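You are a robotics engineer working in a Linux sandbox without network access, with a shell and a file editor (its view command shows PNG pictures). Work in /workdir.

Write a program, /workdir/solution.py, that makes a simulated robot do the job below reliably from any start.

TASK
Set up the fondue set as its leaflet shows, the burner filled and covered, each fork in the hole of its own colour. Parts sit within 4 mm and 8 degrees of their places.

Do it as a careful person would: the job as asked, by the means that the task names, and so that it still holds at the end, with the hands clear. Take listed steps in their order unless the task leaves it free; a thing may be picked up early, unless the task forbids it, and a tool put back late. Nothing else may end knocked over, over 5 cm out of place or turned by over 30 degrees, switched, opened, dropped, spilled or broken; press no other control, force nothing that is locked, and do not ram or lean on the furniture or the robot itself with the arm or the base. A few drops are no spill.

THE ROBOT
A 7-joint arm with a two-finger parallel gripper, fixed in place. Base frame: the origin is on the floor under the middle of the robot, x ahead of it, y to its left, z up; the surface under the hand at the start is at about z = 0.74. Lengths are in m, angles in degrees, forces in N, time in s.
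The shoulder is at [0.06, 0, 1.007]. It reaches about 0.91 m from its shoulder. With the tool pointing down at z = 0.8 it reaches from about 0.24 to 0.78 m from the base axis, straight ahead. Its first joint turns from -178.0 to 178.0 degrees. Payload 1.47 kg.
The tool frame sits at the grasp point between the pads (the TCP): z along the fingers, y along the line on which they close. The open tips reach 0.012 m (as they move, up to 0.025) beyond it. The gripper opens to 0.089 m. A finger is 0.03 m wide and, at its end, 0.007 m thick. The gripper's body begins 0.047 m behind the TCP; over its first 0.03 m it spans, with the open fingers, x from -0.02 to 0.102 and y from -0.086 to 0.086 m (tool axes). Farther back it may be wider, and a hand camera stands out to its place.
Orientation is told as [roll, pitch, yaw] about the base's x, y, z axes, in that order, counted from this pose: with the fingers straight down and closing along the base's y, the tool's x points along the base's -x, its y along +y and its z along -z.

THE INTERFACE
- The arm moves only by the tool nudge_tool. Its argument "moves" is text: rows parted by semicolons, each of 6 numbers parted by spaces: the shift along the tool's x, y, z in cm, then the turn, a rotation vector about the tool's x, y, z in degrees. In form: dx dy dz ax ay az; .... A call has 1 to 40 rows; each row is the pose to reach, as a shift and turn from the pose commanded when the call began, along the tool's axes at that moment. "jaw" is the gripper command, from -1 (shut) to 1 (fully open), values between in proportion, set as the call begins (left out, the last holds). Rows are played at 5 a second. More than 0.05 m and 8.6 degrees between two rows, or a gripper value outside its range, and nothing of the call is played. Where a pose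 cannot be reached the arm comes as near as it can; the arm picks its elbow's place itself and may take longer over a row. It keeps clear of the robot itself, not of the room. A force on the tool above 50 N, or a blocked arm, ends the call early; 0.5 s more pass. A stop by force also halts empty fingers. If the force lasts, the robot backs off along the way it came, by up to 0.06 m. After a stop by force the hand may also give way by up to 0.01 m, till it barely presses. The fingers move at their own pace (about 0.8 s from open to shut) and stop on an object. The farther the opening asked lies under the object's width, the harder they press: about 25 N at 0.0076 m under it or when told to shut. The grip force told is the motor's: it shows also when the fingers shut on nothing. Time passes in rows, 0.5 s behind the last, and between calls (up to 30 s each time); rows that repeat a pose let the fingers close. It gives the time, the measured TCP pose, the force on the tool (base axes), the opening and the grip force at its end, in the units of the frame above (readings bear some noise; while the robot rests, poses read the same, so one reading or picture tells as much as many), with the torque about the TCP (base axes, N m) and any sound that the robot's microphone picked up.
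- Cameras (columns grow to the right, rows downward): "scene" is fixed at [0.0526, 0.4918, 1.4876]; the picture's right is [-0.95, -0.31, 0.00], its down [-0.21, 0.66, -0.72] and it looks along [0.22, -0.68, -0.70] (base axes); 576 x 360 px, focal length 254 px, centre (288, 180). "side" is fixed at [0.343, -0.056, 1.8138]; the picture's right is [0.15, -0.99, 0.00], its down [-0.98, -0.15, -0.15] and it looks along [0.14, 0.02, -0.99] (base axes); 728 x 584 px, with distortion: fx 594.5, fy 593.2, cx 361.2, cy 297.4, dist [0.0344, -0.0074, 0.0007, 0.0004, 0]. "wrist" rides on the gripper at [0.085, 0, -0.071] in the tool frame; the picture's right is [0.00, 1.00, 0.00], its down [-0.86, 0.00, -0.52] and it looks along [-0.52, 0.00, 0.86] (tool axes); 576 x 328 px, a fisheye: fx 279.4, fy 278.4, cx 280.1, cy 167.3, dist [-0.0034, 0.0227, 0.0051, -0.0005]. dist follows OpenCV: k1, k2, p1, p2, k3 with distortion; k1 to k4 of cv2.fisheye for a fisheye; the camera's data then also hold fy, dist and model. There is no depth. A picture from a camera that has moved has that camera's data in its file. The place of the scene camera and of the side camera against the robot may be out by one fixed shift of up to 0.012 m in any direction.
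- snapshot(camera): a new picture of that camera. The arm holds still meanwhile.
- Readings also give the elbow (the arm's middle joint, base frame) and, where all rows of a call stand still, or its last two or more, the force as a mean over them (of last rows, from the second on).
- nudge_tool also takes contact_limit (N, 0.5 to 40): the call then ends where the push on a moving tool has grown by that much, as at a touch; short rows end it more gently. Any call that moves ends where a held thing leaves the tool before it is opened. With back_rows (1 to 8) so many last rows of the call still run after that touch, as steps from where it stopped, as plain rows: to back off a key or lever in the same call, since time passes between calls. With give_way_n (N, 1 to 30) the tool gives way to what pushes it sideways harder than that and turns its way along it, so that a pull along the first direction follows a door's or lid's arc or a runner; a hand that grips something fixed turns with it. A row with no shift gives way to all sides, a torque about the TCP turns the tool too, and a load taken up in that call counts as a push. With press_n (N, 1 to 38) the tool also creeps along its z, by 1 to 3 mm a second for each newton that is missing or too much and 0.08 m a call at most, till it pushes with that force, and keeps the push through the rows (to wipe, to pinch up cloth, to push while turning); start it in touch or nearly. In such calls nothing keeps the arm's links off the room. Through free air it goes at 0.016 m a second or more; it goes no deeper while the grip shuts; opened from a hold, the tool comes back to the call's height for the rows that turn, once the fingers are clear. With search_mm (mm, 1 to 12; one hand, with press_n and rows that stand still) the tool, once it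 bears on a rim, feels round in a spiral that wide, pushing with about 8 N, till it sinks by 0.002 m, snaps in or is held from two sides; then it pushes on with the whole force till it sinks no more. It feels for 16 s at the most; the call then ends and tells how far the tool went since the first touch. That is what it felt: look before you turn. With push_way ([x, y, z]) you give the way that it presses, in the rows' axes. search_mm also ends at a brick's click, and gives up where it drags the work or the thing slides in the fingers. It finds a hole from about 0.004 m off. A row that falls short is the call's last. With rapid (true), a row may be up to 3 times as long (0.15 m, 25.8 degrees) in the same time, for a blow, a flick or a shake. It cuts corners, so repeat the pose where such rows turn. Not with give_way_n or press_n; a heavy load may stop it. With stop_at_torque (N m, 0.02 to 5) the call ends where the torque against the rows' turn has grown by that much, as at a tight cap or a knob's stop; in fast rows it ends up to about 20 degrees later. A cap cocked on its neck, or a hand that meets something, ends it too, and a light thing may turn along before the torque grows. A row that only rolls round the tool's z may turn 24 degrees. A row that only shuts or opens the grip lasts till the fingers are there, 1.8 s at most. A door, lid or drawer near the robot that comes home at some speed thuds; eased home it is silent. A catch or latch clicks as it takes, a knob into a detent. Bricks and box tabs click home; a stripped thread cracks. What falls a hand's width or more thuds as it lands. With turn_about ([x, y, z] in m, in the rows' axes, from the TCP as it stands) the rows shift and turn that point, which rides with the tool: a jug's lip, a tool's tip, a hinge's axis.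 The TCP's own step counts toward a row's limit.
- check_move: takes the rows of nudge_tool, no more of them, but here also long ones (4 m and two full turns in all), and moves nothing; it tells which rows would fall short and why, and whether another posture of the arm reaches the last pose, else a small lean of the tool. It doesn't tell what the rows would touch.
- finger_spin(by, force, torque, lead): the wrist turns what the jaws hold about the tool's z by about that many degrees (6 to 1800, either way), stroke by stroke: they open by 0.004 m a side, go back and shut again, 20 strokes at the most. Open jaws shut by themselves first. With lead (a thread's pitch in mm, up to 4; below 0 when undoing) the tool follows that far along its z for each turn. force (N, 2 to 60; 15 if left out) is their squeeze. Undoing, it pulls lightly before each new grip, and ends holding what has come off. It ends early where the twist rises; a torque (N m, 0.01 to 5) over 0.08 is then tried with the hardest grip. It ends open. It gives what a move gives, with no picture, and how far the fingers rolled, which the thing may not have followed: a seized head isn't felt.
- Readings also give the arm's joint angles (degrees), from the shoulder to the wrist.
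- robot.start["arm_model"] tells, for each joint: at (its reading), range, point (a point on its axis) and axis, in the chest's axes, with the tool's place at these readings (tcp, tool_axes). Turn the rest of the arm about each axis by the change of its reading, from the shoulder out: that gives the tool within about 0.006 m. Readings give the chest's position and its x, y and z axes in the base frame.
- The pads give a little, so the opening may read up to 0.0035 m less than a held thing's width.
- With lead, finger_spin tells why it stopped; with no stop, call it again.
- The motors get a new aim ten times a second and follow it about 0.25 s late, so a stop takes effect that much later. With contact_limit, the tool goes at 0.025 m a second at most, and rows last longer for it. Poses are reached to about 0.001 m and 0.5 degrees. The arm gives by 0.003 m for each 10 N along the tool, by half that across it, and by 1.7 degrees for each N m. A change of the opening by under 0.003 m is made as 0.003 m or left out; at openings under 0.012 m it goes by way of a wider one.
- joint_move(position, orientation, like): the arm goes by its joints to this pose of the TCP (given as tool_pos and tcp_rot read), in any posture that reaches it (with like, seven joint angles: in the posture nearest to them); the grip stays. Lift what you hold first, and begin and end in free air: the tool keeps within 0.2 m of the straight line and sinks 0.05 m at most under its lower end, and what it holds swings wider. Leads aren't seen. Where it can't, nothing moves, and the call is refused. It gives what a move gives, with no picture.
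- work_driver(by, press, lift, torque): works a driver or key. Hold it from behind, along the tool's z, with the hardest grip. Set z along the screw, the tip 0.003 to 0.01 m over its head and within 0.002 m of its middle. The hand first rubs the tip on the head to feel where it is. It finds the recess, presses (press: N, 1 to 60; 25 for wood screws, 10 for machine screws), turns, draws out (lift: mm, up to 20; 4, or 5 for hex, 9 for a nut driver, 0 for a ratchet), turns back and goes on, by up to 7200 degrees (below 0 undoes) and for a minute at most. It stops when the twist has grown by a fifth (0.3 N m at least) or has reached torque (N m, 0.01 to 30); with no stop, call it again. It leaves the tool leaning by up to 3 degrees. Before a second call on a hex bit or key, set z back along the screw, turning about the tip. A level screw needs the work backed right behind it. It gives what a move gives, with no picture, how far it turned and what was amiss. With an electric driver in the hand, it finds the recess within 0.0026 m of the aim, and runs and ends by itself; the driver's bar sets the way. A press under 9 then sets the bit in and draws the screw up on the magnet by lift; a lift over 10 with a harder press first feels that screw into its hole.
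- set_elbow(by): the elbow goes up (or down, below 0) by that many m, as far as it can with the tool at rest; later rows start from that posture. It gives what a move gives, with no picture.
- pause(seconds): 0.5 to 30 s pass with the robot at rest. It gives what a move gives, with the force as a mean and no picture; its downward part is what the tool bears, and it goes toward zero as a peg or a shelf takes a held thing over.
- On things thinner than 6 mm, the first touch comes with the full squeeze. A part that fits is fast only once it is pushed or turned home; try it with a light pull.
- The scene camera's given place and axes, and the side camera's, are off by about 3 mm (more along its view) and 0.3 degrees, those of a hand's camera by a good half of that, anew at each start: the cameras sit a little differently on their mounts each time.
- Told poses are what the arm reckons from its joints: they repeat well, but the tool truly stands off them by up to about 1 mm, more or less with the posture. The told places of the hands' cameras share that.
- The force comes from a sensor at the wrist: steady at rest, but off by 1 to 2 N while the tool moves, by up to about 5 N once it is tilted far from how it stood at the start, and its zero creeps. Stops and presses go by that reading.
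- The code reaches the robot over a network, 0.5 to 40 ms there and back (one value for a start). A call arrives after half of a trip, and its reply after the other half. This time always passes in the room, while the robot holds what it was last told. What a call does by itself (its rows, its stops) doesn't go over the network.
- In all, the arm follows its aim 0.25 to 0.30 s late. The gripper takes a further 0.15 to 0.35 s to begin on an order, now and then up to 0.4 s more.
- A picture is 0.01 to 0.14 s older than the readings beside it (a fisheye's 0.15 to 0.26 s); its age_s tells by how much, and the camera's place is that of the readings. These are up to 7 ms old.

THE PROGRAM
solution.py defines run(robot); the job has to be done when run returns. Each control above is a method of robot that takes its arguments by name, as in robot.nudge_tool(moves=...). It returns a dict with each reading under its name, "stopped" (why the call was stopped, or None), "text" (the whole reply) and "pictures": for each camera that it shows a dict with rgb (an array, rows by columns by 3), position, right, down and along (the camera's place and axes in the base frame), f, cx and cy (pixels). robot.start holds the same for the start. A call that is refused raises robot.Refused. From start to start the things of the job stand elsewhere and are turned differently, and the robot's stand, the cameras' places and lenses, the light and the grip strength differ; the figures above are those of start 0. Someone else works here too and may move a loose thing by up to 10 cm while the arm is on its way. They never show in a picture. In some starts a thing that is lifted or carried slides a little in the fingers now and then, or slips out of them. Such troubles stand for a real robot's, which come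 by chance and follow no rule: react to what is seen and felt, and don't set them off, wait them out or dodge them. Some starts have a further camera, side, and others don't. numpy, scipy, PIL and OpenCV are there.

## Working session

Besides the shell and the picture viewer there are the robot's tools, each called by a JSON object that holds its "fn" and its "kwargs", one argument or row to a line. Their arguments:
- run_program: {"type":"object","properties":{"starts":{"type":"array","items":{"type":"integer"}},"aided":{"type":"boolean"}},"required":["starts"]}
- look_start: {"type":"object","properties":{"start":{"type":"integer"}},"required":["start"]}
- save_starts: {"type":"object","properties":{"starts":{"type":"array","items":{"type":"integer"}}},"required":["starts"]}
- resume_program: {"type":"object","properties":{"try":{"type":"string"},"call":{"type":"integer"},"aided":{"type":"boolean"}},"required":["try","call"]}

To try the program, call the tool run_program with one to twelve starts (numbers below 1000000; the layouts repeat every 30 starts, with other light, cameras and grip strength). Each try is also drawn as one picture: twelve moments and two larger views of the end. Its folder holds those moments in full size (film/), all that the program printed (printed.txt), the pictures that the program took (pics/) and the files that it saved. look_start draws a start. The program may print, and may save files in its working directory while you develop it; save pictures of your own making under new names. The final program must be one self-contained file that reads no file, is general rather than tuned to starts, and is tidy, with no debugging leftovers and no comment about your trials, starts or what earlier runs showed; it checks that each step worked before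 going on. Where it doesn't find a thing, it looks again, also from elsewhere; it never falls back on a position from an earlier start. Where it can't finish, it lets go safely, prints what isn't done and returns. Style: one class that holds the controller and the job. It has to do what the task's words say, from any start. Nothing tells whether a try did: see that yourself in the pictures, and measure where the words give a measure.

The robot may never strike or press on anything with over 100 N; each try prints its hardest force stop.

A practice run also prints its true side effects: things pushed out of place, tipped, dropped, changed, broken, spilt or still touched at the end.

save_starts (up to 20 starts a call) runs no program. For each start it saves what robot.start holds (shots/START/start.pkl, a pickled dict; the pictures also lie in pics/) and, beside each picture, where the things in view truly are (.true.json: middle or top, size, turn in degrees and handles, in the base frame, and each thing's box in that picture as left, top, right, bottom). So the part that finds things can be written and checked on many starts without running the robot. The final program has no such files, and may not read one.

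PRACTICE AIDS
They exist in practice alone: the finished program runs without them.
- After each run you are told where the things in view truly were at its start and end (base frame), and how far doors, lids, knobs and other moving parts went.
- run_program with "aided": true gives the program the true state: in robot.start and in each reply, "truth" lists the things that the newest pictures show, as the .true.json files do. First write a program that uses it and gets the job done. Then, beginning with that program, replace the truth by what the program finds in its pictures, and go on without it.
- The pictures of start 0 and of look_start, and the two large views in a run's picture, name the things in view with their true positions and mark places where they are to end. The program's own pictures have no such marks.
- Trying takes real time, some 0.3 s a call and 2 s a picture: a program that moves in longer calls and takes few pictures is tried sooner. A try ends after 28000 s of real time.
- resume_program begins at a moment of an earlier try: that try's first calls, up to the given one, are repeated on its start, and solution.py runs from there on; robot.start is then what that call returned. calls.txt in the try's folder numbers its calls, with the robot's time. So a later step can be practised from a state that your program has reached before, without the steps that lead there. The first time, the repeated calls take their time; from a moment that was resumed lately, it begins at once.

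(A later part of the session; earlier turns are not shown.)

```bash
cd /workdir && cat src/c_vision.py
```

```text
# ---------------------------------------------------------------- the hand

def finger_tip(width):
    """How far the finger tips stand beyond the TCP: the fingers swing on parallel links."""
    return np.sqrt(0.055 ** 2 - (width / 2 - 0.009) ** 2) - 0.0303


def finger_boxes(width):
    """Fingers and knuckles as boxes (low corner, high corner) in the tool frame."""
    side = np.array([[(-15, 0, -38), (15, 7, 0)], [(-9, 0, -38), (9, 14, -21)],
                     [(-16, 3, -69), (16, 21, -38)], [(-11, 3, -85), (11, 36, -50)]]) / 1000
    side = side + [0, width / 2, finger_tip(width)]
    return np.sort(np.vstack([side, side * [1, -1, 1]]), axis=1)


# ---------------------------------------------------------------- pictures

# How far a thing may be from where it is thought to be: shifts in m, then turns in radians.
LEVEL = (0.004, 0.004, 0, 0, 0, 0.1)
FREE = (0.004, 0.004, 0.004, 0.2, 0.2, 0.1)
STEADY = (0.0006, 0.0006, 0, 0, 0, 0.006)
GRIPPED = (0.0012, 0.0005, 0.001, 0.005, 0.01, 0.01)
SLID = (0.004, 0.0005, 0.004, 0.005, 0.04, 0.006)


def camera_axes(picture):
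    return turn(turn_vector(np.transpose([picture[key] for key in ("right", "down", "along")])))


def make_view(picture, tool, width, mount):
    """A wrist picture, made ready for fitting. Mount is the camera's pose from the TCP, along its told axes."""
    told = frame(tool[:3, 3], camera_axes(picture))
    view = Record(told=told, camera=told @ mount, tool=tool, width=width, dist=[float(k) for k in picture["dist"]],
                  focal=np.float32([picture["f"], picture["fy"]]), centre=np.float32([picture["cx"], picture["cy"]]))
    smooth = cv2.GaussianBlur(np.float32(picture["rgb"]), (0, 0), 0.6)
    view.gx, view.gy = (cv2.Sobel(smooth, cv2.CV_32F, dx, 1 - dx) / 8 for dx in (1, 0))
    xx, yy, xy = ((a * b).sum(-1) for a, b in ((view.gx, view.gx), (view.gy, view.gy), (view.gx, view.gy)))
    faint = 2 * np.percentile(xx + yy, 40) + (0.3 + 0.02 * cv2.GaussianBlur(smooth.mean(-1), (0, 0), 2)) ** 2
    view.edges = np.float32(np.dstack([xx - yy, 2 * xy]) / (xx + yy + faint)[..., None])
    view.frame = np.pad(np.ones(np.subtract(xx.shape, 6), np.float32), 3)
    free = view.frame.copy()
    for box in finger_boxes(width) + [[-0.001], [0.001]]:
        pixels = project(view, carry(tool, grid(*np.linspace(*box, 4).T)))
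        cv2.fillConvexPoly(free, cv2.convexHull(np.int32(pixels)), 0)
    view.soft_edges = np.dstack([cv2.GaussianBlur(view.edges, (0, 0), 1.2), free])
    view.tints = np.dstack([tint_map(smooth), free + free * np.clip((np.median(smooth, -1) - 235) / 15, 0, 1)])
    return view


def riding(view):
    """A view told in the tool's frame, for a thing that the tool holds."""
    return Record(**{**vars(view), "camera": np.linalg.inv(view.tool) @ view.camera, "tool": np.eye(4)})


def tint_map(rgb):
    """Each pixel's tint (see TINTS), balanced on the wood of the board."""
    log = np.log(rgb + 6)
    tints = np.dstack([log[..., 0] - log[..., 1], log[..., 2] - log[..., 1], log.max(-1)])
    wood = (abs(tints[..., 0] - 0.27) < 0.16) & (abs(tints[..., 1] + 0.45) < 0.2) & (tints[..., 2] > 4.5)
    level = np.median(tints[wood], 0) if wood.mean() > 0.03 else [0.24, -0.38, 5.15]
    return np.float32(tints - level + [0.21, -0.34, 0])


def project(view, points):
    """Fisheye pixels of base-frame points."""
    q = inside(view.camera.astype(points.dtype), points)
    r = np.sqrt(q[..., 0] ** 2 + q[..., 1] ** 2) + 1e-9
    a = np.minimum(np.arctan2(r, q[..., 2]), 1.6)
    s, (k1, k2, k3, k4) = a * a, view.dist
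    scale = a * (1 + s * (k1 + s * (k2 + s * (k3 + s * k4)))) / r
    return q[..., :2] * scale[..., None] * view.focal + view.centre


def sample(image, pixels, method=cv2.INTER_LINEAR):
    """Values of an image at any array of pixels; zero outside it."""
    flat = pixels.reshape(-1, 2).astype(np.float32)
    padded = np.pad(flat, ((0, 512 - len(flat) % 512), (0, 0))).reshape(-1, 512, 2)
    values = cv2.remap(image, padded, None, method)
    return values.reshape(-1, *image.shape[2:])[:len(flat)].reshape(pixels.shape[:-1] + image.shape[2:])


def behind_boxes(boxes, points, eye):
    """Which points are hidden from the eye by one of these boxes."""
    way = (eye - points + 1e-9)[:, None]
    a, b = (boxes[:, 0] - points[:, None]) / way, (boxes[:, 1] - points[:, None]) / way
    return (np.maximum(np.minimum(a, b).max(-1), 0) < np.minimum(np.maximum(a, b).min(-1), 1)).any(1)


def behind_shape(shape, pose, points, eye):
    """Which points are hidden from the eye by a thing."""
    points, eye = inside(pose, points), inside(pose, eye)
    x, y, inner, outer, low, high = (shape.tubes + [0, 0, 2e-4, -2e-4, 2e-4, -2e-4]).T
    way = eye - points + 1e-9
    a, b = (low - points[:, 2:]) / way[:, 2:], (high - points[:, 2:]) / way[:, 2:]
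    first, last = np.maximum(np.minimum(a, b), 0), np.minimum(np.maximum(a, b), 1)
    px, py, wx, wy = points[:, :1] - x, points[:, 1:2] - y, way[:, :1], way[:, 1:2]
    nearest = np.minimum(np.maximum(-(px * wx + py * wy) / (wx * wx + wy * wy), first), last)
    r0, r1, least = (np.hypot(px + t * wx, py + t * wy) for t in (first, last, nearest))
    hidden = (first < last) & (least < outer) & (np.maximum(r0, r1) > inner)
    return hidden.any(1) | behind_boxes(shape.boxes + [[3e-4], [-3e-4]], points, eye)


def in_sight(view, points, others):
    """Which points lie in the picture, hidden by neither the fingers nor other things."""
    eye = view.camera[:3, 3]
    seen = sample(view.frame, project(view, points)) > 0.99
    fingers = finger_boxes(view.width) + [[-0.0008], [0.0008]]
    seen &= ~behind_boxes(fingers, inside(view.tool, points), inside(view.tool, eye))
    for other in others:
        if other.shape.height > 0:
            seen &= ~behind_shape(other.shape, other.pose, points, eye)
    return seen


def outline(view, shape, pose, others):
    """A thing's visible edge points (place and direction, in its own frame), and their share of its outline."""
    eye = inside(pose, view.camera[:3, 3])
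    edges = [shape.edges, shape.soles[shape.soles[:, 2] > eye[2]]]
    for x, y, radius, low, high in shape.walls:
        far, z = np.hypot(eye[0] - x, eye[1] - y), np.arange(low + 0.001, high - 0.0005, 0.002)
        if far > 0.15 * abs(eye[2] - high) + radius:
            for side in (-1, 1):
                angle = np.degrees(np.arctan2(eye[1] - y, eye[0] - x) + side * np.arccos(radius / far))
                edges.append(np.hstack([polar(radius, angle, z) + [x, y, 0], np.tile(UP, (len(z), 1))]))
    edges = np.vstack(edges)
    edges = edges[~behind_shape(shape, np.eye(4), edges[:, :3], eye)]
    seen = in_sight(view, carry(pose, edges[:, :3]), others)
    return edges[seen], seen.sum() / max(len(seen), 1)


def edge_pixels(view, poses, edges):
    """Pixels of edge points and the edges' unit normals in the picture."""
    pixels = project(view, carry(poses, edges[:, :3]))
    along = project(view, carry(poses, edges[:, :3] + edges[:, 3:] * 1e-4)) - pixels
    return pixels, along[..., ::-1] * np.float32([1, -1]) / (length(along)[..., None] + 1e-9)


def edge_support(values, normals):
    """Up to 1 where the picture has an edge that runs as predicted, down to -1 where one crosses."""
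    x, y = normals[..., 0], normals[..., 1]
    return values[..., 0] * (x * x - y * y) + 2 * values[..., 1] * x * y


def edge_offsets(view, pixels, normals, reach):
    """How far along each normal the nearest clear edge lies (pixels), and how clear it is."""
    steps = np.arange(-reach, reach + 0.1, 0.5)
    spots = pixels[:, None] + normals[:, None] * steps[:, None]
    slope = length(sample(view.gx, spots, cv2.INTER_CUBIC) * normals[:, None, :1]
                   + sample(view.gy, spots, cv2.INTER_CUBIC) * normals[:, None, 1:])
    before, middle, after = slope[:, :-2], slope[:, 1:-1], slope[:, 2:]
    peaks = np.sqrt(middle) * ((middle >= before) & (middle > after)) * np.exp(-(steps[1:-1] / reach) ** 2)
    best = np.arange(len(pixels)), peaks.argmax(1)
    bend = np.minimum(before[best] - 2 * middle[best] + after[best], -1e-6)
    offsets = steps[1:-1][best[1]] + 0.25 * np.clip((before[best] - after[best]) / bend, -1, 1)
    clear = edge_support(sample(view.edges, pixels + normals * offsets[:, None]), normals)
    return offsets, np.clip(clear, 0, 1) * (peaks[best] > 0)


def edge_match(view, poses, edges):
    """How well the picture's edges agree (up to 1) with an outline at each of many poses."""
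    pixels, normals = edge_pixels(view, np.float32(poses), np.float32(edges))
    values = sample(view.soft_edges, pixels)
    return (edge_support(values, normals) * values[..., 2]).sum(1) / (values[..., 2].sum(1) + 3)


def paint_match(view, shape, poses, seen=None):
    """How well the colours agree (0 to 1) on and beside a thing, and the share of its spots in sight."""
    values = sample(view.tints, project(view, carry(poses, shape.spots)))
    excess = np.maximum(shape.tints[..., 0] - values[..., :3], values[..., :3] - shape.tints[..., 1])
    match = np.exp(-np.maximum(excess, 0) ** 2 @ np.float32([0.05, 0.06, 0.2]) ** -2)
    match = np.maximum(match, (values[..., 3] - 1) * shape.shiny)
    eyes = ((view.camera[:3, 3] - poses[..., None, :3, 3]) @ poses[..., :3, :3])[..., 0, :]
    cosines = (eyes @ shape.normals.T - (shape.spots * shape.normals).sum(1)) / length(eyes)[..., None]
    shown = np.clip(4 * cosines + 1 - 2.1 * length(shape.normals), 0, 1)
    seen = shown * (np.minimum(values[..., 3], 1) if seen is None else seen)
    on, beside = ((((match * seen) @ spots) + 0.25) / (seen @ spots + 0.5) for spots in (shape.own, 1 - shape.own))
    return on, 1 - 0.3 * beside, seen @ shape.own / (shown @ shape.own + 1e-6)


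def nearness(view, points):
    """How much a view counts for things at these places."""
    return np.minimum(0.3 / length(points - view.camera[:3, 3]), 1.5) ** 3


def rate(shape, poses, views, others, outlines=None):
    """A quick score for each of many poses: from the paint alone, or also from each view's outline."""
    poses = np.float32(poses)
    tops, total, weight = middle(shape, poses, 1.7), np.zeros(len(poses)), np.zeros(len(poses))
    for i, view in enumerate(views):
        live = np.flatnonzero((weight < 1) | (total > (0.08 if outlines else 0.2) * weight))
        if shape.radius < 0.1 and len(poses) > 2000:
            live = live[sample(view.frame, project(view, tops[live])) > 0.5]
            for rack in (other for other in others if other.shape is RACK):
                live = live[~behind_shape(RACK, rack.pose, tops[live], view.camera[:3, 3])]
        for some in np.array_split(live, len(live) // 4000 + 1):
            score, contrast, share = paint_match(view, shape, poses[some])
            if outlines:
                score = score * contrast * (0.15 + edge_match(view, poses[some], outlines[i]))
            share = share ** 2 * nearness(view, tops[some])
            total[some] += score * share
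            weight[some] += share
    return total / (weight + 0.15)


def quality(shape, pose, views, others, tinted=True):
    """How well the views' edges, and colours if tinted, bear out a pose (0 to 1); and how many good views there are.

    Edges of all directions count alike, so that a disc seen edge on is not borne out by any straight line.
    """
    total = weight = 0
    for view in views:
        edges, share = outline(view, shape, pose, others)
        if share > 0.15:
            pixels, normals = edge_pixels(view, pose, edges)
            offsets, clear = edge_offsets(view, pixels, normals, 2.5)
            rarity = None if shape.slender else 1.1 - (normals @ (normals.T @ normals) * normals).sum(1) / len(normals)
            paint = paint_match(view, shape, pose, in_sight(view, carry(pose, shape.spots), others))[0] if tinted else 1
            share *= nearness(view, middle(shape, pose))
            total += share * paint * np.average(clear * np.exp(-(offsets / 1.5) ** 2), weights=rarity)
            weight += share
    return total / (weight + 0.1), weight


def gaps_to(others, shape, pose):
    """How far each point of a thing's skin is from the others."""
    points = carry(pose, shape.skin)
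    gaps = [np.maximum(distance(other, points), 0 if shape.slender and other.shape.holed else -1) for other in others]
    return np.min(gaps or [np.zeros(len(points))], 0)


def footing(shape, pose, others):
    """How believably a thing rests on the others (up to 1): it doesn't sink into them, float or topple."""
    gaps = gaps_to(others, shape, pose)
    props = (shape.skin[gaps < max(gaps.min(), 0) + 0.004] - shape.balance) @ pose[:2, :3].T
    steady = (props @ polar(1, np.arange(0, 360, 30))[:, :2].T).max(0).min() > -0.004
    misfit = max(gaps.min() - 0.005, -0.002 - gaps.min(), 0) / 0.004
    return (0.3 + 0.7 * np.exp(-misfit ** 2)) * (1 if steady else 0.8)


def credit(shape, pose, views, others):
    """How believable a pose is (0 to 1). Loose neighbours may have been pushed, so good views outweigh its footing."""
    mark, weight = quality(shape, pose, views, others)
    sunk = -gaps_to([other for other in others if other.shape.fixed], shape, pose).min()
    return mark * footing(shape, pose, others) ** (2 / max(weight, 2)) * np.exp(-(max(sunk - 0.002, 0) / 0.0025) ** 2)


def adjust(shape, views, others, model, spread, reaches=(5, 4, 3, 2.5, 2, 2)):
    """The values, expected within their spread, for which model(values, view) puts a thing's outline on the edges."""
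    x = np.zeros(len(spread))
    probes = np.vstack([x, 1e-3 * np.eye(len(x))])
    for reach in reaches:
        stiffness, pull = np.eye(len(x)), -x
        for view in views:
            poses = model((x + probes) * spread, view)
            edges, share = outline(view, shape, poses[0], others)
            if share > 0.1:
                pixels, normals = edge_pixels(view, poses[0], edges)
                offsets, clear = edge_offsets(view, pixels, normals, reach)
                slopes = ((project(view, carry(poses[1:], edges[:, :3])) - pixels) * normals).sum(-1) * 1e3
                weighted = slopes * clear ** 2 / (1 + (offsets / (0.3 * reach)) ** 2) * 100 / (len(edges) + 100)
                stiffness, pull = stiffness + weighted @ slopes.T, pull + weighted @ offsets
        x = x + np.linalg.solve(stiffness, pull)
    return x * spread


def moved(shape, pose, steps):
    """A thing's pose after steps (shift, turn about its middle); round things keep their spin."""
    swing, axis = steps[..., 3:], pose[..., :3, 2]
    if not shape.period:
        swing = swing - axis * (swing * axis).sum(-1, keepdims=True)
    return stepped(pose, np.concatenate([steps[..., :3], swing], -1), middle(shape, pose))


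def fit(shape, pose, views, others, spread):
    """A thing's pose refined on the views' edges, free to step by about the spread."""
    return moved(shape, pose, adjust(shape, views, others, lambda steps, _: moved(shape, pose, steps), np.array(spread)))


def freedom(pose):
    """The spread for a thing at rest: one that stands or lies level will not lean."""
    return LEVEL if abs(wrap(lean(pose), 90)) < 2 else FREE


def sparse_outlines(shape, pose, views, others):
    return [edges[::len(edges) // 60 + 1] for edges in (outline(view, shape, pose, others)[0] for view in views)]


def best_step(score, spread, stride, seed=0):
    """The best scoring step within three times the spread, by a narrowing random search."""
    random, steps, bounds = np.random.default_rng(seed), np.zeros((1, 6)), 3 * np.array(spread)
    for size in (1.5, 1.1, 0.8, 0.55, 0.35, 0.2):
        tries = steps[np.arange(1000) % len(steps)] + random.normal(size=(1000, 6)) * size * stride
        steps = np.vstack([steps, np.clip(tries, -bounds, bounds)])
        steps = steps[np.argsort(-score(steps))[:25]]
    return steps[0]


def wander(shape, pose, views, others, spread):
    """The best rated pose around a first guess."""
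    outlines = sparse_outlines(shape, pose, views, others)
    step = best_step(lambda steps: rate(shape, moved(shape, pose, steps), views, others, outlines),
                     spread, np.minimum(spread, np.repeat([1, 0.007 / shape.radius], 3)))
    return moved(shape, pose, step)


def fit_at_rest(shape, pose, views, others, spread):
    """A fit that doesn't float: the thing is let down along the line of sight until it touches the others."""
    pose = fit(shape, pose, views, others, spread)
    gap, sight = gaps_to(others, shape, pose).min(), middle(shape, pose) - views[0].camera[:3, 3]
    if spread[2] and 0.001 < gap < 0.015:
        pose = fit(shape, frame(sight * gap / abs(sight[2])) @ pose, views, others, LEVEL)
    return pose


def settle(shape, pose, views, others, likely, possible):
    """The best fit near a guess, and its credit: within the likely spread, unless the wider one fits clearly better."""
    near = fit_at_rest(shape, pose, views, others, likely)
    far = fit_at_rest(shape, wander(shape, pose, views, others, possible), views, others, possible)
    near_mark, far_mark = (credit(shape, p, views, others) for p in (near, far))
    apart = length(carry(near, shape.skin) - carry(far, shape.skin)).max()
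    return (far, far_mark) if far_mark > near_mark * (1.08 if apart > 0.002 else 1.3) else (near, near_mark)


def in_grip(shape, pose, views):
    """A held thing's pose in the tool's frame, from the pose it had: it may have slid between the pads or drooped."""
    pads, droop = np.array([0, 0, 0.01]), np.array([0, 0, 0, 0.5 * abs(middle(shape, pose)[1]), 0, 0])
    outlines, spread = sparse_outlines(shape, pose, views, []), SLID + droop

    def chance(steps):
        return 1 - 0.006 * length(steps / spread) ** 2

    def score(steps):
        return chance(steps) * sum(edge_match(v, stepped(pose, steps, pads), edges) for v, edges in zip(views, outlines))

    steps = np.array([np.zeros(6)] + [best_step(score, spread, 0.8 * spread, seed) for seed in range(4)])
    fits = [fit(shape, start, views, [], GRIPPED + droop) for start in stepped(pose, steps, pads)]
    marks = chance(steps) * [quality(shape, found, views, [], tinted=False)[0] for found in fits]
    marks[0] *= 1.06
    return fits[marks.argmax()]


def best_views(shape, pose, views, others):
    """The views in the order of how well they show a thing; of equals, the newest first."""
    return sorted(views[::-1], key=lambda view: -outline(view, shape, pose, others)[1] * nearness(view, pose[:3, 3]))


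def search(shape, poses, views, others, count):
    """The likeliest poses of a thing among many guesses, as (pose, credit), best first."""
    scores = rate(shape, poses, views, others)
    poses = poses[scores >= 0.6 * scores.max(initial=0)]
    scores, found, kinds = np.zeros(len(poses)), [], np.digitize(lean(poses), [55, 125])
    for kind, edges in enumerate([shape.rims, shape.flanks, shape.soles[:len(shape.soles) // 2:2]]):
        scores[kinds == kind] = rate(shape, poses[kinds == kind], views, others, [edges] * len(views))
    while len(found) < count and scores.max(initial=0) > 0.08:
        guess = frame(poses[scores.argmax(), :3, 3], turn(turn_vector(poses[scores.argmax(), :3, :3])))
        near = length(middle(shape, poses) - middle(shape, guess)) < min(shape.radius, 0.025)
        scores[near & (poses[:, :3, 2] @ guess[:3, 2] > 0.75)] = 0
        best = best_views(shape, guess, views, others)[:5]
        found.append(settle(shape, wander(shape, guess, best, others, LEVEL), best, others, freedom(guess), FREE))
    return sorted(found, key=lambda item: -item[1])
```

```bash
cd /workdir && cat src/d_plan.py
```

```text
# ---------------------------------------------------------------- reach and clearance

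BODY = np.array([[(-22, -55, -100), (22, 55, -50)], [(-40, -40, -200), (40, 40, -75)],
                 [(30, -20, -125), (70, 20, -85)], [(66, -22, -110), (106, 22, -50)]]) / 1000
EYE = np.array([0.085, 0, -0.071])
AMPLE = 0.03


def hand_points(width):
    """Points on the faces of the hand, in the tool frame; the parts behind the fingers get a wider berth."""
    points = []
    for i, box in enumerate([*finger_boxes(width), *BODY]):
        berth, spacing = (0.006, 0.022) if i >= 8 else (0.002, 0.013) if i % 4 > 1 else (0, 0.0065)
        low, high = box[0] - berth, box[1] + berth
        lattice = grid(*(np.linspace(a, b, int(np.ceil((b - a) / spacing - 0.2)) + 1) for a, b in zip(low, high)))
        points.append(lattice[(np.isclose(lattice, low) | np.isclose(lattice, high)).any(1)])
    return np.vstack(points)


def clearance(poses, points, things, ample=AMPLE):
    """For each pose, the least distance from the points that ride on it to the things, up to ample."""
    flat, gaps = np.float32(poses).reshape(-1, 4, 4), []
    bounds = [carry(thing.pose, thing.shape.skin) for thing in things]
    for some in np.array_split(flat, len(flat) // 400 + 1):
        world = carry(some, np.float32(points))
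        low, high = world.min(1, initial=9), world.max(1, initial=-9)
        gap = np.full(world.shape[:2], ample, np.float32)
        for thing, corners in zip(things, bounds):
            a, b = corners.min(0) - ample, corners.max(0) + ample
            rows = np.flatnonzero(((high > a) & (low < b)).all(1))
            i, j = np.nonzero(((world[rows] > a) & (world[rows] < b)).all(-1))
            gap[rows[i], j] = np.minimum(gap[rows[i], j], distance(thing, world[rows[i], j]))
        gaps.append(gap.min(1))
    return np.concatenate(gaps).reshape(poses.shape[:-2])


def bearing(poses):
    """The direction from the shoulder to these poses, in degrees."""
    return np.degrees(np.arctan2(poses[..., 1, 3], poses[..., 0, 3] - 0.06))


def arm_pose(arm, joints):
    """For rows of joint angles (radians): the tool's pose, and a point on each joint's axis and its direction."""
    link, pivots, axes = frame(np.zeros((len(joints), 3))), [], []
    for pivot, axis, angle in zip(arm.pivots, arm.axes, (joints - arm.rest).T):
        pivots.append(link[:, :3, :3] @ pivot + link[:, :3, 3])
        axes.append(link[:, :3, :3] @ axis)
        link = link @ frame(pivot, turn(np.outer(angle, axis))) @ frame(-pivot)
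    return link @ arm.tool, np.stack(pivots, 1), np.stack(axes, 1)


def posture(arm, poses, things=(), easy=True):
    """Joint angles (degrees) for tool poses with the elbow up, and whether each is in (easy) reach and clear of things."""
    goals = poses.reshape(-1, 4, 4)
    joints = np.tile([0, 0.5, 0, 1.7, 0, 1.2, 0], (len(goals), 1))
    joints[:, 0] = np.radians(bearing(goals))
    joints[:, 6] = np.radians(wrap(bearing(goals) - heading(goals[:, :3, :3] @ DOWN) + 180))
    live = np.arange(len(goals))
    for _ in range(20):
        tools, pivots, axes = arm_pose(arm, joints[live])
        miss = np.hstack([goals[live, :3, 3] - tools[:, :3, 3],
                          0.3 * turn_vector(goals[live, :3, :3] @ tools[:, :3, :3].transpose(0, 2, 1))])
        slopes = np.concatenate([np.cross(axes, tools[:, None, :3, 3] - pivots), 0.3 * axes], -1)
        slopes[:, 2] = 0
        step = (slopes @ np.linalg.solve(slopes.transpose(0, 2, 1) @ slopes + 1e-4 * np.eye(6), miss[..., None]))[..., 0]
        joints[live] += step * np.minimum(1, 0.4 / (abs(step).max(1, keepdims=True) + 1e-9))
        live = live[length(miss) > 0.001]
        if not len(live):
            break
    _, pivots, axes = arm_pose(arm, joints)
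    joints = wrap(np.degrees(joints))
    stretch, twist, roll = (0.641, 105, 160) if easy else (0.646, 125, 173)
    fine = (length(pivots[:, 4] - pivots[:, 0]) < stretch) & (joints[:, 3] < 165) & (abs(joints[:, 4]) < twist)
    fine &= (joints[:, 5] > 12) & (joints[:, 5] < 160) & (abs(joints[:, 6]) < roll)
    fine[live] = False
    links = np.stack([pivots[:, 4] - back * axes[:, 4] for back in (0, 0.06, 0.12, 0.18, 0.24)]
                     + [pivots[:, 6], pivots[:, 6] - 0.09 * axes[:, 6]], 1)
    for thing in things:
        fine &= distance(thing, links).min(1) > 0.07
    return joints.reshape(poses.shape[:-2] + (7,)), fine.reshape(poses.shape[:-2])


def between(start, goal, step=0.025, twist=0.0, ease=1.0, split=1):
    """Poses from start to goal, turning about the vertical by about twist degrees; one row may take split of them."""
    change = goal[:3, :3] @ start[:3, :3].T
    twist += wrap(heading(change) - twist)
    swing, shift = turn_vector(spin(-twist) @ change), goal[:3, 3] - start[:3, 3]
    turning = (abs(twist) + np.degrees(length(swing))) * max(ease, 1 / ease)
    t = np.linspace(0, 1, split * int(max(length(shift) / step, turning / 7.5) + 1) + 1)
    s = t ** ease if ease >= 1 else 1 - (1 - t) ** (1 / ease)
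    return frame(start[:3, 3] + np.outer(t, shift), spin(s * twist) @ turn(np.outer(s, swing)) @ start[:3, :3])


def tracks(start, goal, twist):
    """Ways from start to goal, two poses to a row: straight, turning evenly, late or early; then bent toward the robot."""
    straight = [between(start, goal, 0.025, twist, ease, 2) for ease in (1, 2, 0.5)]
    yield from straight
    halfway = straight[0][len(straight[0]) // 2]
    for bend in (0.1, 0.2):
        via = frame(polar(-bend, bearing(halfway))) @ halfway
        yield np.concatenate([between(start, via, 0.025, twist / 2, split=2), between(via, goal, 0.025, twist / 2, split=2)[1:]])


def cheapest_levels(costs, climb):
    """For costs by step and level: a level for each step, changing by climb at most, that costs least in all."""
    totals = costs.copy()
    for step in range(1, len(costs)):
        totals[step] += minimum_filter1d(totals[step - 1], 2 * climb + 1)
    levels = [totals[-1].argmin()]
    for row in totals[-2::-1]:
        low = max(levels[0] - climb, 0)
        levels.insert(0, low + row[low:levels[0] + climb + 1].argmin())
    return levels


def over(thing, pose, tools):
    """Tool poses just clear of a thing that has this pose, from which the open fingers slide straight to these grips."""
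    ways = UP - tools[..., :3, 1] * tools[..., 2:3, 1]
    tops = ((carry(pose, thing.shape.skin) - tools[..., None, :3, 3]) * ways[..., None, :]).sum(-1).max(-1)
    return frame(ways * (tops[..., None] + 0.037)) @ tools


def hidden(point, tools, things):
    """Whether things stand between a point and the camera, for each of these tool poses."""
    eyes = tools[:, :3, :3] @ EYE + tools[:, :3, 3]
    return sum(behind_shape(thing.shape, thing.pose, eyes, point) for thing in things) > np.zeros(len(tools))


# ---------------------------------------------------------------- the leaflet's steps

def top_grips(width, top, tips, rim):
    """Grips from above (tool poses in a part's frame) and their costs."""
    rows = grid(np.arange(0, 360, 15), [0, 10, -10, 20, -20, 30, -30, 42, -42, 55, -55], tips, sorted({rim, -rim}))
    azimuth, pitch, tip, radius = rows.T
    overlap = np.minimum(top - tip, 24)
    rotation = spin(azimuth - 90) @ DOWN @ spin(pitch, [0, 1, 0])
    pad = polar(radius, azimuth, tip + overlap / 2) + polar(0.005 * pitch * abs(pitch) * bool(rim), azimuth + 90)
    ahead = overlap / 2000 * np.cos(np.radians(pitch)) - finger_tip(width / 1000)
    return (frame(pad / 1000 + rotation[:, :, 2] * ahead[:, None], rotation),
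            0.07 * abs(pitch) + 0.003 * pitch ** 2 + 8 * abs(tip - tips[0]) / (top - tips[0]))


def side_grips(width, heights):
    """Grips for a rod that lies with its x axis up: the fingers reach just short of what it lies on."""
    azimuth, pitch, height = grid([90, 270], [55, -55, 70, -70, 90, -90], heights).T
    rotation = spin(azimuth - 90) @ DOWN @ spin(pitch, [0, 1, 0])
    sine, cosine = abs(np.sin(np.radians(pitch))), np.cos(np.radians(pitch))
    ahead = (width / 2 - 2.2 - 15 * cosine) / sine / 1000 - finger_tip(width / 1000)
    return (frame(np.outer(height, UP) / 1000 + rotation[:, :, 2] * ahead[:, None], rotation),
            20 + 0.1 * abs(abs(pitch) - 75) + 0.1 * abs(height - heights[0]))


def belt_grips(width, height):
    """Grips across a round part's diameter at one height, from all sides, to turn it over."""
    azimuth, pitch, depth, shift = grid(np.arange(0, 360, 30), np.arange(-180, 180, 10), [11, 5], [0, 7, -7]).T
    rotation = spin(azimuth) @ DOWN @ spin(pitch, [0, 1, 0])
    offset = np.c_[shift, 0 * shift, depth] / 1000 - UP * finger_tip(width / 1000)
    return frame(UP * height / 1000, rotation) @ frame(offset), 0.5 * (11 - depth) + 0.2 * abs(shift)


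def end_grips(shape):
    """Grips by the two ends of a round part that lies on its side."""
    azimuth, roll, depth = grid(np.arange(0, 360, 15), [90, -90], [0.022, 0.014]).T
    rotation = spin(azimuth) @ spin(-90, [0, 1, 0]) @ spin(roll)
    ahead = depth - shape.walls[0, 2] - finger_tip(shape.height)
    return frame(UP * shape.height / 2 + rotation[:, :, 2] * ahead[:, None], rotation), -300 * depth


def make_hold(width, openings, tilts, grips, costs):
    """A way to hold a part, and the tilts in which to lay it down from that, best first; None stands for its seat."""
    return Record(width=width / 1000, openings=(width + np.array(openings)) / 1000, tilts=tilts, grips=grips, costs=costs)


def make_part(name, shape, on, seat, depth, slack, width, top, tips, rim=0, sides=(), belt=(), openings=(20, 10),
              period=15, lowest=-7):
    """A part to be set up, with sizes in mm.

    It goes on the part named on: its foot at the seat's x and y from that part and the seat's z above the
    board. It sinks in by depth and may be let go slack short of that; the hand feels for the seat down to
    lowest above it. Period is the turn that leaves it as good. It is gripped at its width, on its axis or at
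    the radius rim, from its top down to one of tips (a rod also at one of the heights sides, and best on
    one of its twelve flats), with the fingers open by one of openings more. A part that can tumble is
    turned over by its belt (width, height, and the steep tilts at which it may be let go).
    """
    grips, costs = top_grips(width, top, tips, rim)
    if sides:
        costs += 5 * np.cos(6 * np.arctan2(grips[:, 1, 1], grips[:, 0, 1])) ** 2
        grips, costs = map(np.concatenate, zip((grips, costs), side_grips(width, sides)))
    holds = [make_hold(width, openings, [None] if belt else [None, 90 if sides else 0], grips, costs)]
    if belt:
        holds.append(make_hold(belt[0], openings, [0, 15, 30, 45, *belt[2:]], *belt_grips(*belt[:2])))
    if belt and belt[0] == width:
        holds.append(make_hold(1000 * shape.height, openings, [90], *end_grips(shape)))
    return Record(name=name, shape=shape, on=on, seat=np.array(seat) / 1000, depth=depth / 1000, slack=slack / 1000,
                  lowest=lowest / 1000, period=period, holds=holds, hold=holds[0], closing=UP, pose=None, origin=None,
                  since=0, sure=False, placed=False)


def make_parts():
    """The parts in the order of the leaflet; of the forks, those that stand farthest from the rack go first."""
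    parts = [make_part("burner cup", CUP, "plate", (0, 0, 9), 4.5, 2.2, 49.5, 24, (7, 10, 14), belt=(49.5, 12, 90)),
             make_part("fuel gel", GEL, "burner cup", (0, 0, 13), 21, 7, 41, 30, (17.5, 20, 22), belt=(41, 15, 90)),
             make_part("collar", COLLAR, "burner cup", (0, 0, 25.7), 18, 3, 57.3, 25, (4, 8, 13), belt=(57.3, 14, 90)),
             make_part("snuffer", SNUFFER, "collar", (0, 0, 45.3), 6, 2.5, 15.5, 24, (10.5, 13, 16), belt=(44.2, 6, 60, 135))]
    parts += [make_part(f"leg {i + 1}", LEG, "plate", socket + [0, 0, 10], 11, 4, 16.8, 89, (62, 50),
                        sides=(58, 45, 72))
              for i, socket in enumerate(SOCKETS[[0, 2, 1]])]
    parts += [make_part("pot ring", RING, "plate", (0, 0, 99), 12, 4.5, 16, 11.6, (1.8, 3.5), rim=54, period=120),
              make_part("pot", POT, "pot ring", (0, 0, 104), 8, 4.8, 4.4, 67, (42, 48, 52), rim=55.2, openings=(20, 28, 12),
                        period=180),
              make_part("fork ring", FORK_RING, "pot", (0, 0, 164), 8, 3.8, 37, 27, (13.5, 16, 18), openings=(6.5,),
                        period=360, lowest=2)]
    for i in (3, 4, 2, 5, 1, 0):
        parts.append(make_part(COLOURS[i] + " fork", fork_shape(COLOURS[i]), "fork ring", HOLES[i] + [0, 0, 117],
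                               68, 8, 14.3, 131, (104, 92), sides=(100, 88, 114), openings=(14, 9), period=180))
    return parts
```

```bash
cd /workdir && sed -n 1,300p src/e_job.py
```

```text
# ---------------------------------------------------------------- the job

TABLE_Z = 0.74
FOUND = 0.4

# Where to look for an overview: x and y from the plate, distance, the hand's yaw and its outward tilt.
SURVEY = [(0, 0, 0.30, 180, 20), (0, 0, 0.28, 90, 0), (0.11, 0.29, 0.34, 130, 20), (0.09, 0.27, 0.34, 220, 20),
          (0, 0, 0.28, 270, 0), (0.13, -0.11, 0.34, 250, 15), (0, 0, 0.28, 180, -10),
          (-0.03, -0.23, 0.30, 180, 10), (0.13, -0.26, 0.34, 100, 15)]

# Where to look for a lost part: x and y from the plate, and the hand's yaw.
SEARCH = [(0.13, -0.27, 90), (-0.08, -0.25, 150), (-0.08, -0.05, 230), (0.16, -0.04, 250), (0.16, 0.25, 180),
          (-0.06, 0.25, 180), (0.05, -0.2, 60)]

# Where to try a part in turn, in mm along and across the pads; at no offset it is measured first.
FEELING = [(0, 0), (0, 0), (2.5, 0), (-2.5, 0), (0, 2), (0, -2), (5, 0), (-5, 0), (0, 0),
           (2.5, 2), (-2.5, -2), (2.5, -2), (-2.5, 2), (7.5, 0), (-7.5, 0)]


class FondueJob:
    """The controller and the job. A step that goes wrong raises RuntimeError, and its part is tried again."""

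    def __init__(self, robot):
        start, model = robot.start, robot.start["arm_model"]
        chest = frame(start["chest position"], np.transpose(start["chest axes"]))
        axes = np.array(model["axis"]) @ chest[:3, :3].T
        self.robot = robot
        self.arm = Record(rest=np.radians(model["at"]), pivots=carry(chest, np.array(model["point"])),
                          axes=axes / length(axes)[:, None],
                          tool=chest @ frame(model["tcp"], np.transpose(model["tool_axes"])))
        self.parts = {part.name: part for part in make_parts()}
        self.plate = Record(shape=PLATE, pose=None)
        self.ground, self.furniture, self.views = [self.plate], [], []
        self.held, self.in_hand, self.shots = None, None, 0
        self.read(start)
        self.aim, self.trust = self.tool, 0
        picture = start["pictures"]["wrist"]
        self.mount = frame((picture["position"] - self.tool[:3, 3]) @ camera_axes(picture))

    # ------------------------------------------------------------ moving

    def read(self, reply):
        rotation = Rotation.from_euler("xyz", reply["tcp_rot"], degrees=True).as_matrix() @ DOWN
        self.tool, self.width, self.joints = frame(reply["tool_pos"], rotation), reply["width"], reply["joint angles"]
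        self.load = -reply["ft_force"][2]
        if self.held:
            self.held.pose = self.tool @ self.in_hand
        return reply

    def play(self, poses, **options):
        """Moves the tool through poses in one call; tells why that stopped early, if it did."""
        steps = np.linalg.inv(self.aim) @ np.array(poses)
        rows = np.hstack([100 * steps[:, :3, 3], np.degrees(turn_vector(steps[:, :3, :3]))])
        moves = "; ".join(" ".join(f"{value:.4f}" for value in row) for row in rows)
        stopped = self.read(self.robot.nudge_tool(moves=moves, **options))["stopped"]
        miss = np.r_[self.tool[:3, 3] - poses[-1][:3, 3], turn_vector(self.tool[:3, :3] @ poses[-1][:3, :3].T)]
        self.trust = 0 if stopped or length(miss[:3]) > 0.003 or length(miss[3:]) > 0.03 else min(self.trust + 1, 5)
        self.aim = stepped(poses[-1], miss / max(self.trust, 1), poses[-1][:3, 3])
        if self.held and (self.width < 0.6 * self.held.hold.width or "left" in (stopped or "")):
            self.held = None
            raise RuntimeError("it slipped out of the fingers")
        return stopped

    def follow(self, poses):
        """Moves through free air along poses, the first of which is where the tool is."""
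        for some in np.array_split(poses[1:], (len(poses) + 19) // 21):
            stopped = self.play(some)
            if stopped:
                raise RuntimeError(f"a move was {stopped}")

    def move(self, goal, step=0.025):
        self.follow(between(self.aim, goal, step=step))

    def feel(self, goal):
        """Moves slowly straight to a goal, but only up to a touch; tells how far from it the tool stopped."""
        far = length(goal[:3, 3] - self.tool[:3, 3])
        self.play(between(self.aim, goal, step=max(0.001, far / 38))[1:], contact_limit=4)
        return length(goal[:3, 3] - self.tool[:3, 3])

    def set_jaw(self, width):
        for _ in range(3):
            self.play([self.aim] * 3, jaw=float(np.clip(width / 0.0445 - 1, -1, 1)))
            if not width or abs(self.width - width) < 0.003:
                break

    def things(self, *but):
        """All that is known to stand on the table."""
        things = [*self.ground, *self.furniture, *self.parts.values()]
        return [thing for thing in things if thing.pose is not None and not any(thing is b for b in but)]

    def route(self, goal):
        """A low, clear way to a goal; to and from its ends the tool goes vertically."""
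        things, points = self.things(self.held), hand_points(self.width)
        things.append(Record(shape=BOARD, pose=raised(self.plate.pose, 0.018)))
        if self.held:
            points = np.vstack([points, carry(self.in_hand, self.held.shape.skin)])
        twist = bearing(goal) - bearing(self.tool) - posture(self.arm, goal)[0][6] + self.joints[6]
        heights, best = np.arange(0, 0.3, 0.012), (0.001, None)
        for track in tracks(self.aim, goal, twist):
            poses = raised(track[:, None], heights)
            reached = posture(self.arm, poses, things, easy=False)[1]
            reached[:6, 0] = True
            gaps = clearance(poses, points, things, 0.02) * reached
            costs = np.where(gaps > 0.002, 4e4 * (0.02 - gaps) ** 2 + 10 * heights, 1e6)
            for climb in (1, 3):
                chosen = range(len(poses)), cheapest_levels(costs, climb)
                if gaps[chosen].min() / climb > best[0]:
                    best = gaps[chosen].min() / climb, poses[chosen][::2 if gaps[chosen].min() / climb > 0.012 else 1]
            if best[0] > 0.012:
                break
        if best[1] is None:
            raise RuntimeError("there is no clear way")
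        return best[1]

    def travel(self, goal):
        stretch = self.route(goal)
        if stretch[0, 2, 3] > self.tool[2, 3] + 0.001:
            self.move(stretch[0], step=0.015)
        self.follow(stretch)
        if stretch[-1, 2, 3] > goal[2, 3] + 0.001:
            self.move(goal, step=0.02)

    # ------------------------------------------------------------ seeing

    def look(self):
        self.play([self.aim] * 2)
        picture = self.robot.snapshot(camera="wrist")["pictures"]["wrist"]
        view = make_view(picture, self.tool, self.width, self.mount)
        if not self.held:
            self.views, self.shots = [*self.views[-9:], view], self.shots + 1
        return view

    def views_of(self, part):
        """Those of the last ten pictures that were taken since a part last moved."""
        return self.views[max(len(self.views) - (self.shots - part.since), 0):]

    def viewpoint(self, point, far, yaw, tilt, slant=0):
        """A tool pose that shows a point clear of the fingers, as near as can be to the yaw and outward tilt asked.

        With a slant the camera looks that much more from the side.
        """
        yaws, tilts, fars = grid(yaw + np.arange(-180, 180, 20), tilt + np.array([0, 10, 20, 30]), [far, far + 0.06]).T
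        rotations = spin(tilts, polar(1, bearing(frame(point)) - 90)) @ spin(yaws) @ DOWN @ spin(-slant, [0, 1, 0])
        sights = EYE + np.outer(fars, [-0.36, 0, 0.933])
        tools = frame(point - (rotations @ sights[..., None])[..., 0], rotations)
        costs = abs(yaws - yaw) + 1.5 * (tilts - tilt) + 800 * (fars - far)
        costs += 150 * hidden(point + 0.015 * UP, tools, [t for t in self.things() if distance(t, point, True) > 0.01])
        fine = posture(self.arm, tools, self.things())[1] & (clearance(tools, hand_points(self.width), self.things()) > 0.02)
        if not fine.any():
            raise RuntimeError("there is no place to look from")
        return tools[fine][costs[fine].argmin()]

    def look_at(self, point, far, yaw, tilt=0):
        self.travel(self.viewpoint(point, far, yaw, tilt))
        return self.look()

    def find_plate(self):
        """Finds the base plate, which stands fast on the board, from high above."""
        for y in (0.05, -0.25, 0.35):
            goal = self.viewpoint(np.array([0.6, y, TABLE_Z]), 0.46, 180, 20)
            turned = Rotation.from_matrix(goal[:3, :3] @ DOWN).as_euler("xyz", degrees=True)
            self.read(self.robot.joint_move(position=goal[:3, 3].tolist(), orientation=turned.tolist(),
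                                            like=posture(self.arm, goal)[0].tolist()))
            self.aim = self.tool
            spots = grid(np.arange(0.35, 0.85, 0.008), np.arange(y - 0.4, y + 0.4, 0.008), [TABLE_Z + 0.012])
            guesses = frame(spots[:, None], spin(np.arange(-60, 60, 15))).reshape(-1, 4, 4)
            for pose, mark in search(PLATE, guesses, [self.look()], [], 1):
                if mark > FOUND:
                    self.plate.pose = frame([*pose[:2, 3], TABLE_Z + 0.012], spin(wrap(heading(pose), 120)))
                    return
        raise LookupError("the base plate was not found")

    def calibrate(self):
        """Finds how the camera really sits on the hand, from the plate as seen from several sides."""
        plate, origin = self.plate.pose, np.zeros(3)

        def as_seen(x, view):
            camera = view.told @ self.mount @ stepped(np.eye(4), x[:, 6:], origin)
            return view.camera @ np.linalg.inv(camera) @ stepped(plate, x[:, :6], plate[:3, 3])

        views = [view for view in self.views if length(view.camera[:3, 3] - plate[:3, 3]) < 0.42]
        spread = np.array([0.004, 0.004, 0.0005, 0, 0, 0.02] + [0.002] * 3 + [0.004] * 3)
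        x = adjust(PLATE, views, [], as_seen, spread, (8, 8, 6, 6, 5, 4, 4, 3, 3, 2.5, 2, 2))
        self.mount, self.plate.pose = self.mount @ stepped(np.eye(4), x[6:], origin), stepped(plate, x[:6], plate[:3, 3])
        for view in self.views:
            view.camera = view.told @ self.mount

    def on_board(self, x, y, z=0.0):
        return carry(self.plate.pose, np.array([[x, y, z]]))[0]

    def survey(self):
        """Looks the whole board over and finds all that stands on it."""
        self.find_plate()
        for x, y, far, yaw, tilt in SURVEY:
            self.look_at(self.on_board(x, y, 0.008), far, yaw, tilt)
        self.calibrate()
        self.ground += [Record(shape=BOARD, pose=self.plate.pose), Record(shape=TABLE, pose=raised(self.plate.pose, -0.012))]
        spots = grid(np.arange(0.17, 0.36, 0.006), np.arange(-0.3, 0.3, 0.006), [-0.007])
        guesses = self.plate.pose @ frame(spots[:, None], spin(np.arange(-10, 11, 2)) @ spin(30, [0, 1, 0]))
        self.furniture = [Record(shape=LEAFLET, pose=pose)
                          for pose, mark in search(LEAFLET, guesses.reshape(-1, 4, 4), self.views, [], 2)[:1]]
        for shape, word in ((RACK, " fork"), (HOLDER, "leg ")):
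            group = [part for part in self.parts.values() if word in part.name]
            for part in group:
                self.find(part, bar=0.5)
            for part in group:
                self.locate(part)
            centre = np.mean([part.pose[:3, 3] for part in group], 0)
            self.furniture.append(Record(shape=shape, pose=frame(centre, self.plate.pose[:3, :3])))
        for name in ("pot", "fork ring", "pot ring", "fuel gel", "collar", "snuffer", "burner cup"):
            self.find(self.parts[name])

    def guesses(self, part, span):
        """Poses in which a part could rest: around its last place or, without a span, anywhere near the board."""
        shape, others, board = part.shape, self.things(part), self.plate.pose[2, 3]
        centre = middle(shape, part.pose) if span else self.on_board(0.03, 0)
        low, high = (np.r_[centre[:2] + side * np.array([span or 0.32, span or 0.5]), board - 0.013] for side in (-1, 1))
        if shape.slender and part.pose is None:
            return frame(grid(*(np.arange(a, b, 0.003) for a, b in zip(low[:2], high[:2])), [board + 0.003]))
        leans, stride = np.arange(0, 38, 7.5), 2 if shape.radius < 0.04 else 3
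        if shape.slender:
            leans = np.r_[0, np.arange(48, 133, 6)]
        if part.origin is None:
            poses = resting(shape, leans[leans < 45], self.ground, low, high + 0.04 * UP, stride)
            for other in others:
                poses = poses[distance(other, middle(shape, poses, 0.8), filled=True) > 0.002]
            return poses
        if len(shape.soles):
            leans = np.arange(0, 181, 7.5)
        poses = resting(shape, leans, others, low, high + 0.09 * UP, stride)
        beneath = resting(shape, leans, self.ground, low, high + 0.09 * UP, stride)
        gaps = np.min([distance(other, middle(shape, beneath), filled=True) for other in self.things(part, *self.ground)], 0)
        beneath = beneath[(gaps > 0.005) & (gaps < shape.radius)]
        on_top = resting(shape, leans, others, self.on_board(-0.09, -0.09, 0.07), self.on_board(0.09, 0.09, 0.2), stride)
        return np.concatenate([poses, beneath, on_top[middle(shape, on_top)[:, 2] > board + 0.1]])

    def find(self, part, span=None, bar=FOUND):
        """Searches for a part in the pictures taken since it last moved; in doubt it is taken to be the right way up."""
        views, others = self.views_of(part), self.things(part)
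        count = 2 if part.shape.period and part.origin is None else 6
        found = search(part.shape, self.guesses(part, span), views, others, count)
        if span:
            found.append(settle(part.shape, part.pose, views, others, STEADY, FREE))
        if part.origin is None:
            found = [item for item in found if lean(item[0]) < 45]
        else:
            found += [settle(part.shape, pose, views, others, LEVEL, FREE) for pose in (part.origin, self.seat(part)[0])]
        pose, mark = max(found, key=lambda item: item[1] * (0.93 if lean(item[0]) > 125 else 1), default=(None, 0))
        part.sure = mark > 0 and mark > bar * (0.75 if on_side(pose) else 1)
        if part.sure:
            part.pose = pose
        return part.sure

    def inspect(self, part):
        """Finds a part anew from close by and from three sides; one that lies is seen from both its ends."""
        part.sure, way = False, np.degrees(np.arctan2(part.pose[1, 2], part.pose[0, 2])) % 180
        for yaw in way + np.array([0, 90, 180]) if on_side(part.pose) else (70, 180, 290):
            self.travel(self.viewpoint(middle(part.shape, part.pose), 0.17 + part.shape.radius, yaw, 0, slant=15))
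            self.look_around(part)
        return self.find(part, 0.04)

    def locate(self, part):
        """Makes sure of a part's place: looks around where it was, then all over the board, until it is found."""
        if part.sure or part.pose is None and self.find(part):
            return
        last, looks = part.pose, [(self.on_board(x, y, 0.01), yaw, None) for x, y, yaw in SEARCH]
        if last is not None:
            looks = [(middle(part.shape, last), yaw, 0.14) for yaw in (180, 90, 270)] + looks
        for point, yaw, span in looks:
            self.look_at(point, 0.28, yaw)
            if self.find(part, span, bar=0.3) and self.inspect(part):
                return
            part.pose = last
        raise LookupError(f"{part.name}: it was not found")

    def look_around(self, aim):
        """Takes a picture, refines the part aimed at, and finds anew the loose parts that are not where they were."""
        view = self.look()
        for part in sorted(self.parts.values(), key=lambda part: part is not aim):
            if part.placed or not part.sure:
                continue
            others, spread, bar = self.things(part), freedom(part.pose), 0.25 if on_side(part.pose) else 0.35
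            mark, weight = quality(part.shape, part.pose, [view], others, tinted=False)
            if weight > 0.5 and (mark < bar or part is aim):
                pose = fit(part.shape, part.pose, [view], others, LEVEL)
                if quality(part.shape, pose, [view], others, tinted=False)[0] < bar:
                    part.since = self.shots - 1
                    part.sure = self.find(part, 0.12) and part.origin is None
                elif part is aim:
                    earlier = best_views(part.shape, pose, self.views_of(part)[:-1], others)
                    views = [view, *earlier[:0 if spread is LEVEL else 3]]
                    part.pose = settle(part.shape, pose, views, others, spread, spread)[0]

    # ------------------------------------------------------------ planning a grip

    def seat(self, part, pull=0.0007):
        """The poses in which a part is set up: on its support as that really stands, pulled toward the plate's axis."""
        under, plate = self.parts.get(part.on, self.plate).pose, self.plate.pose
```

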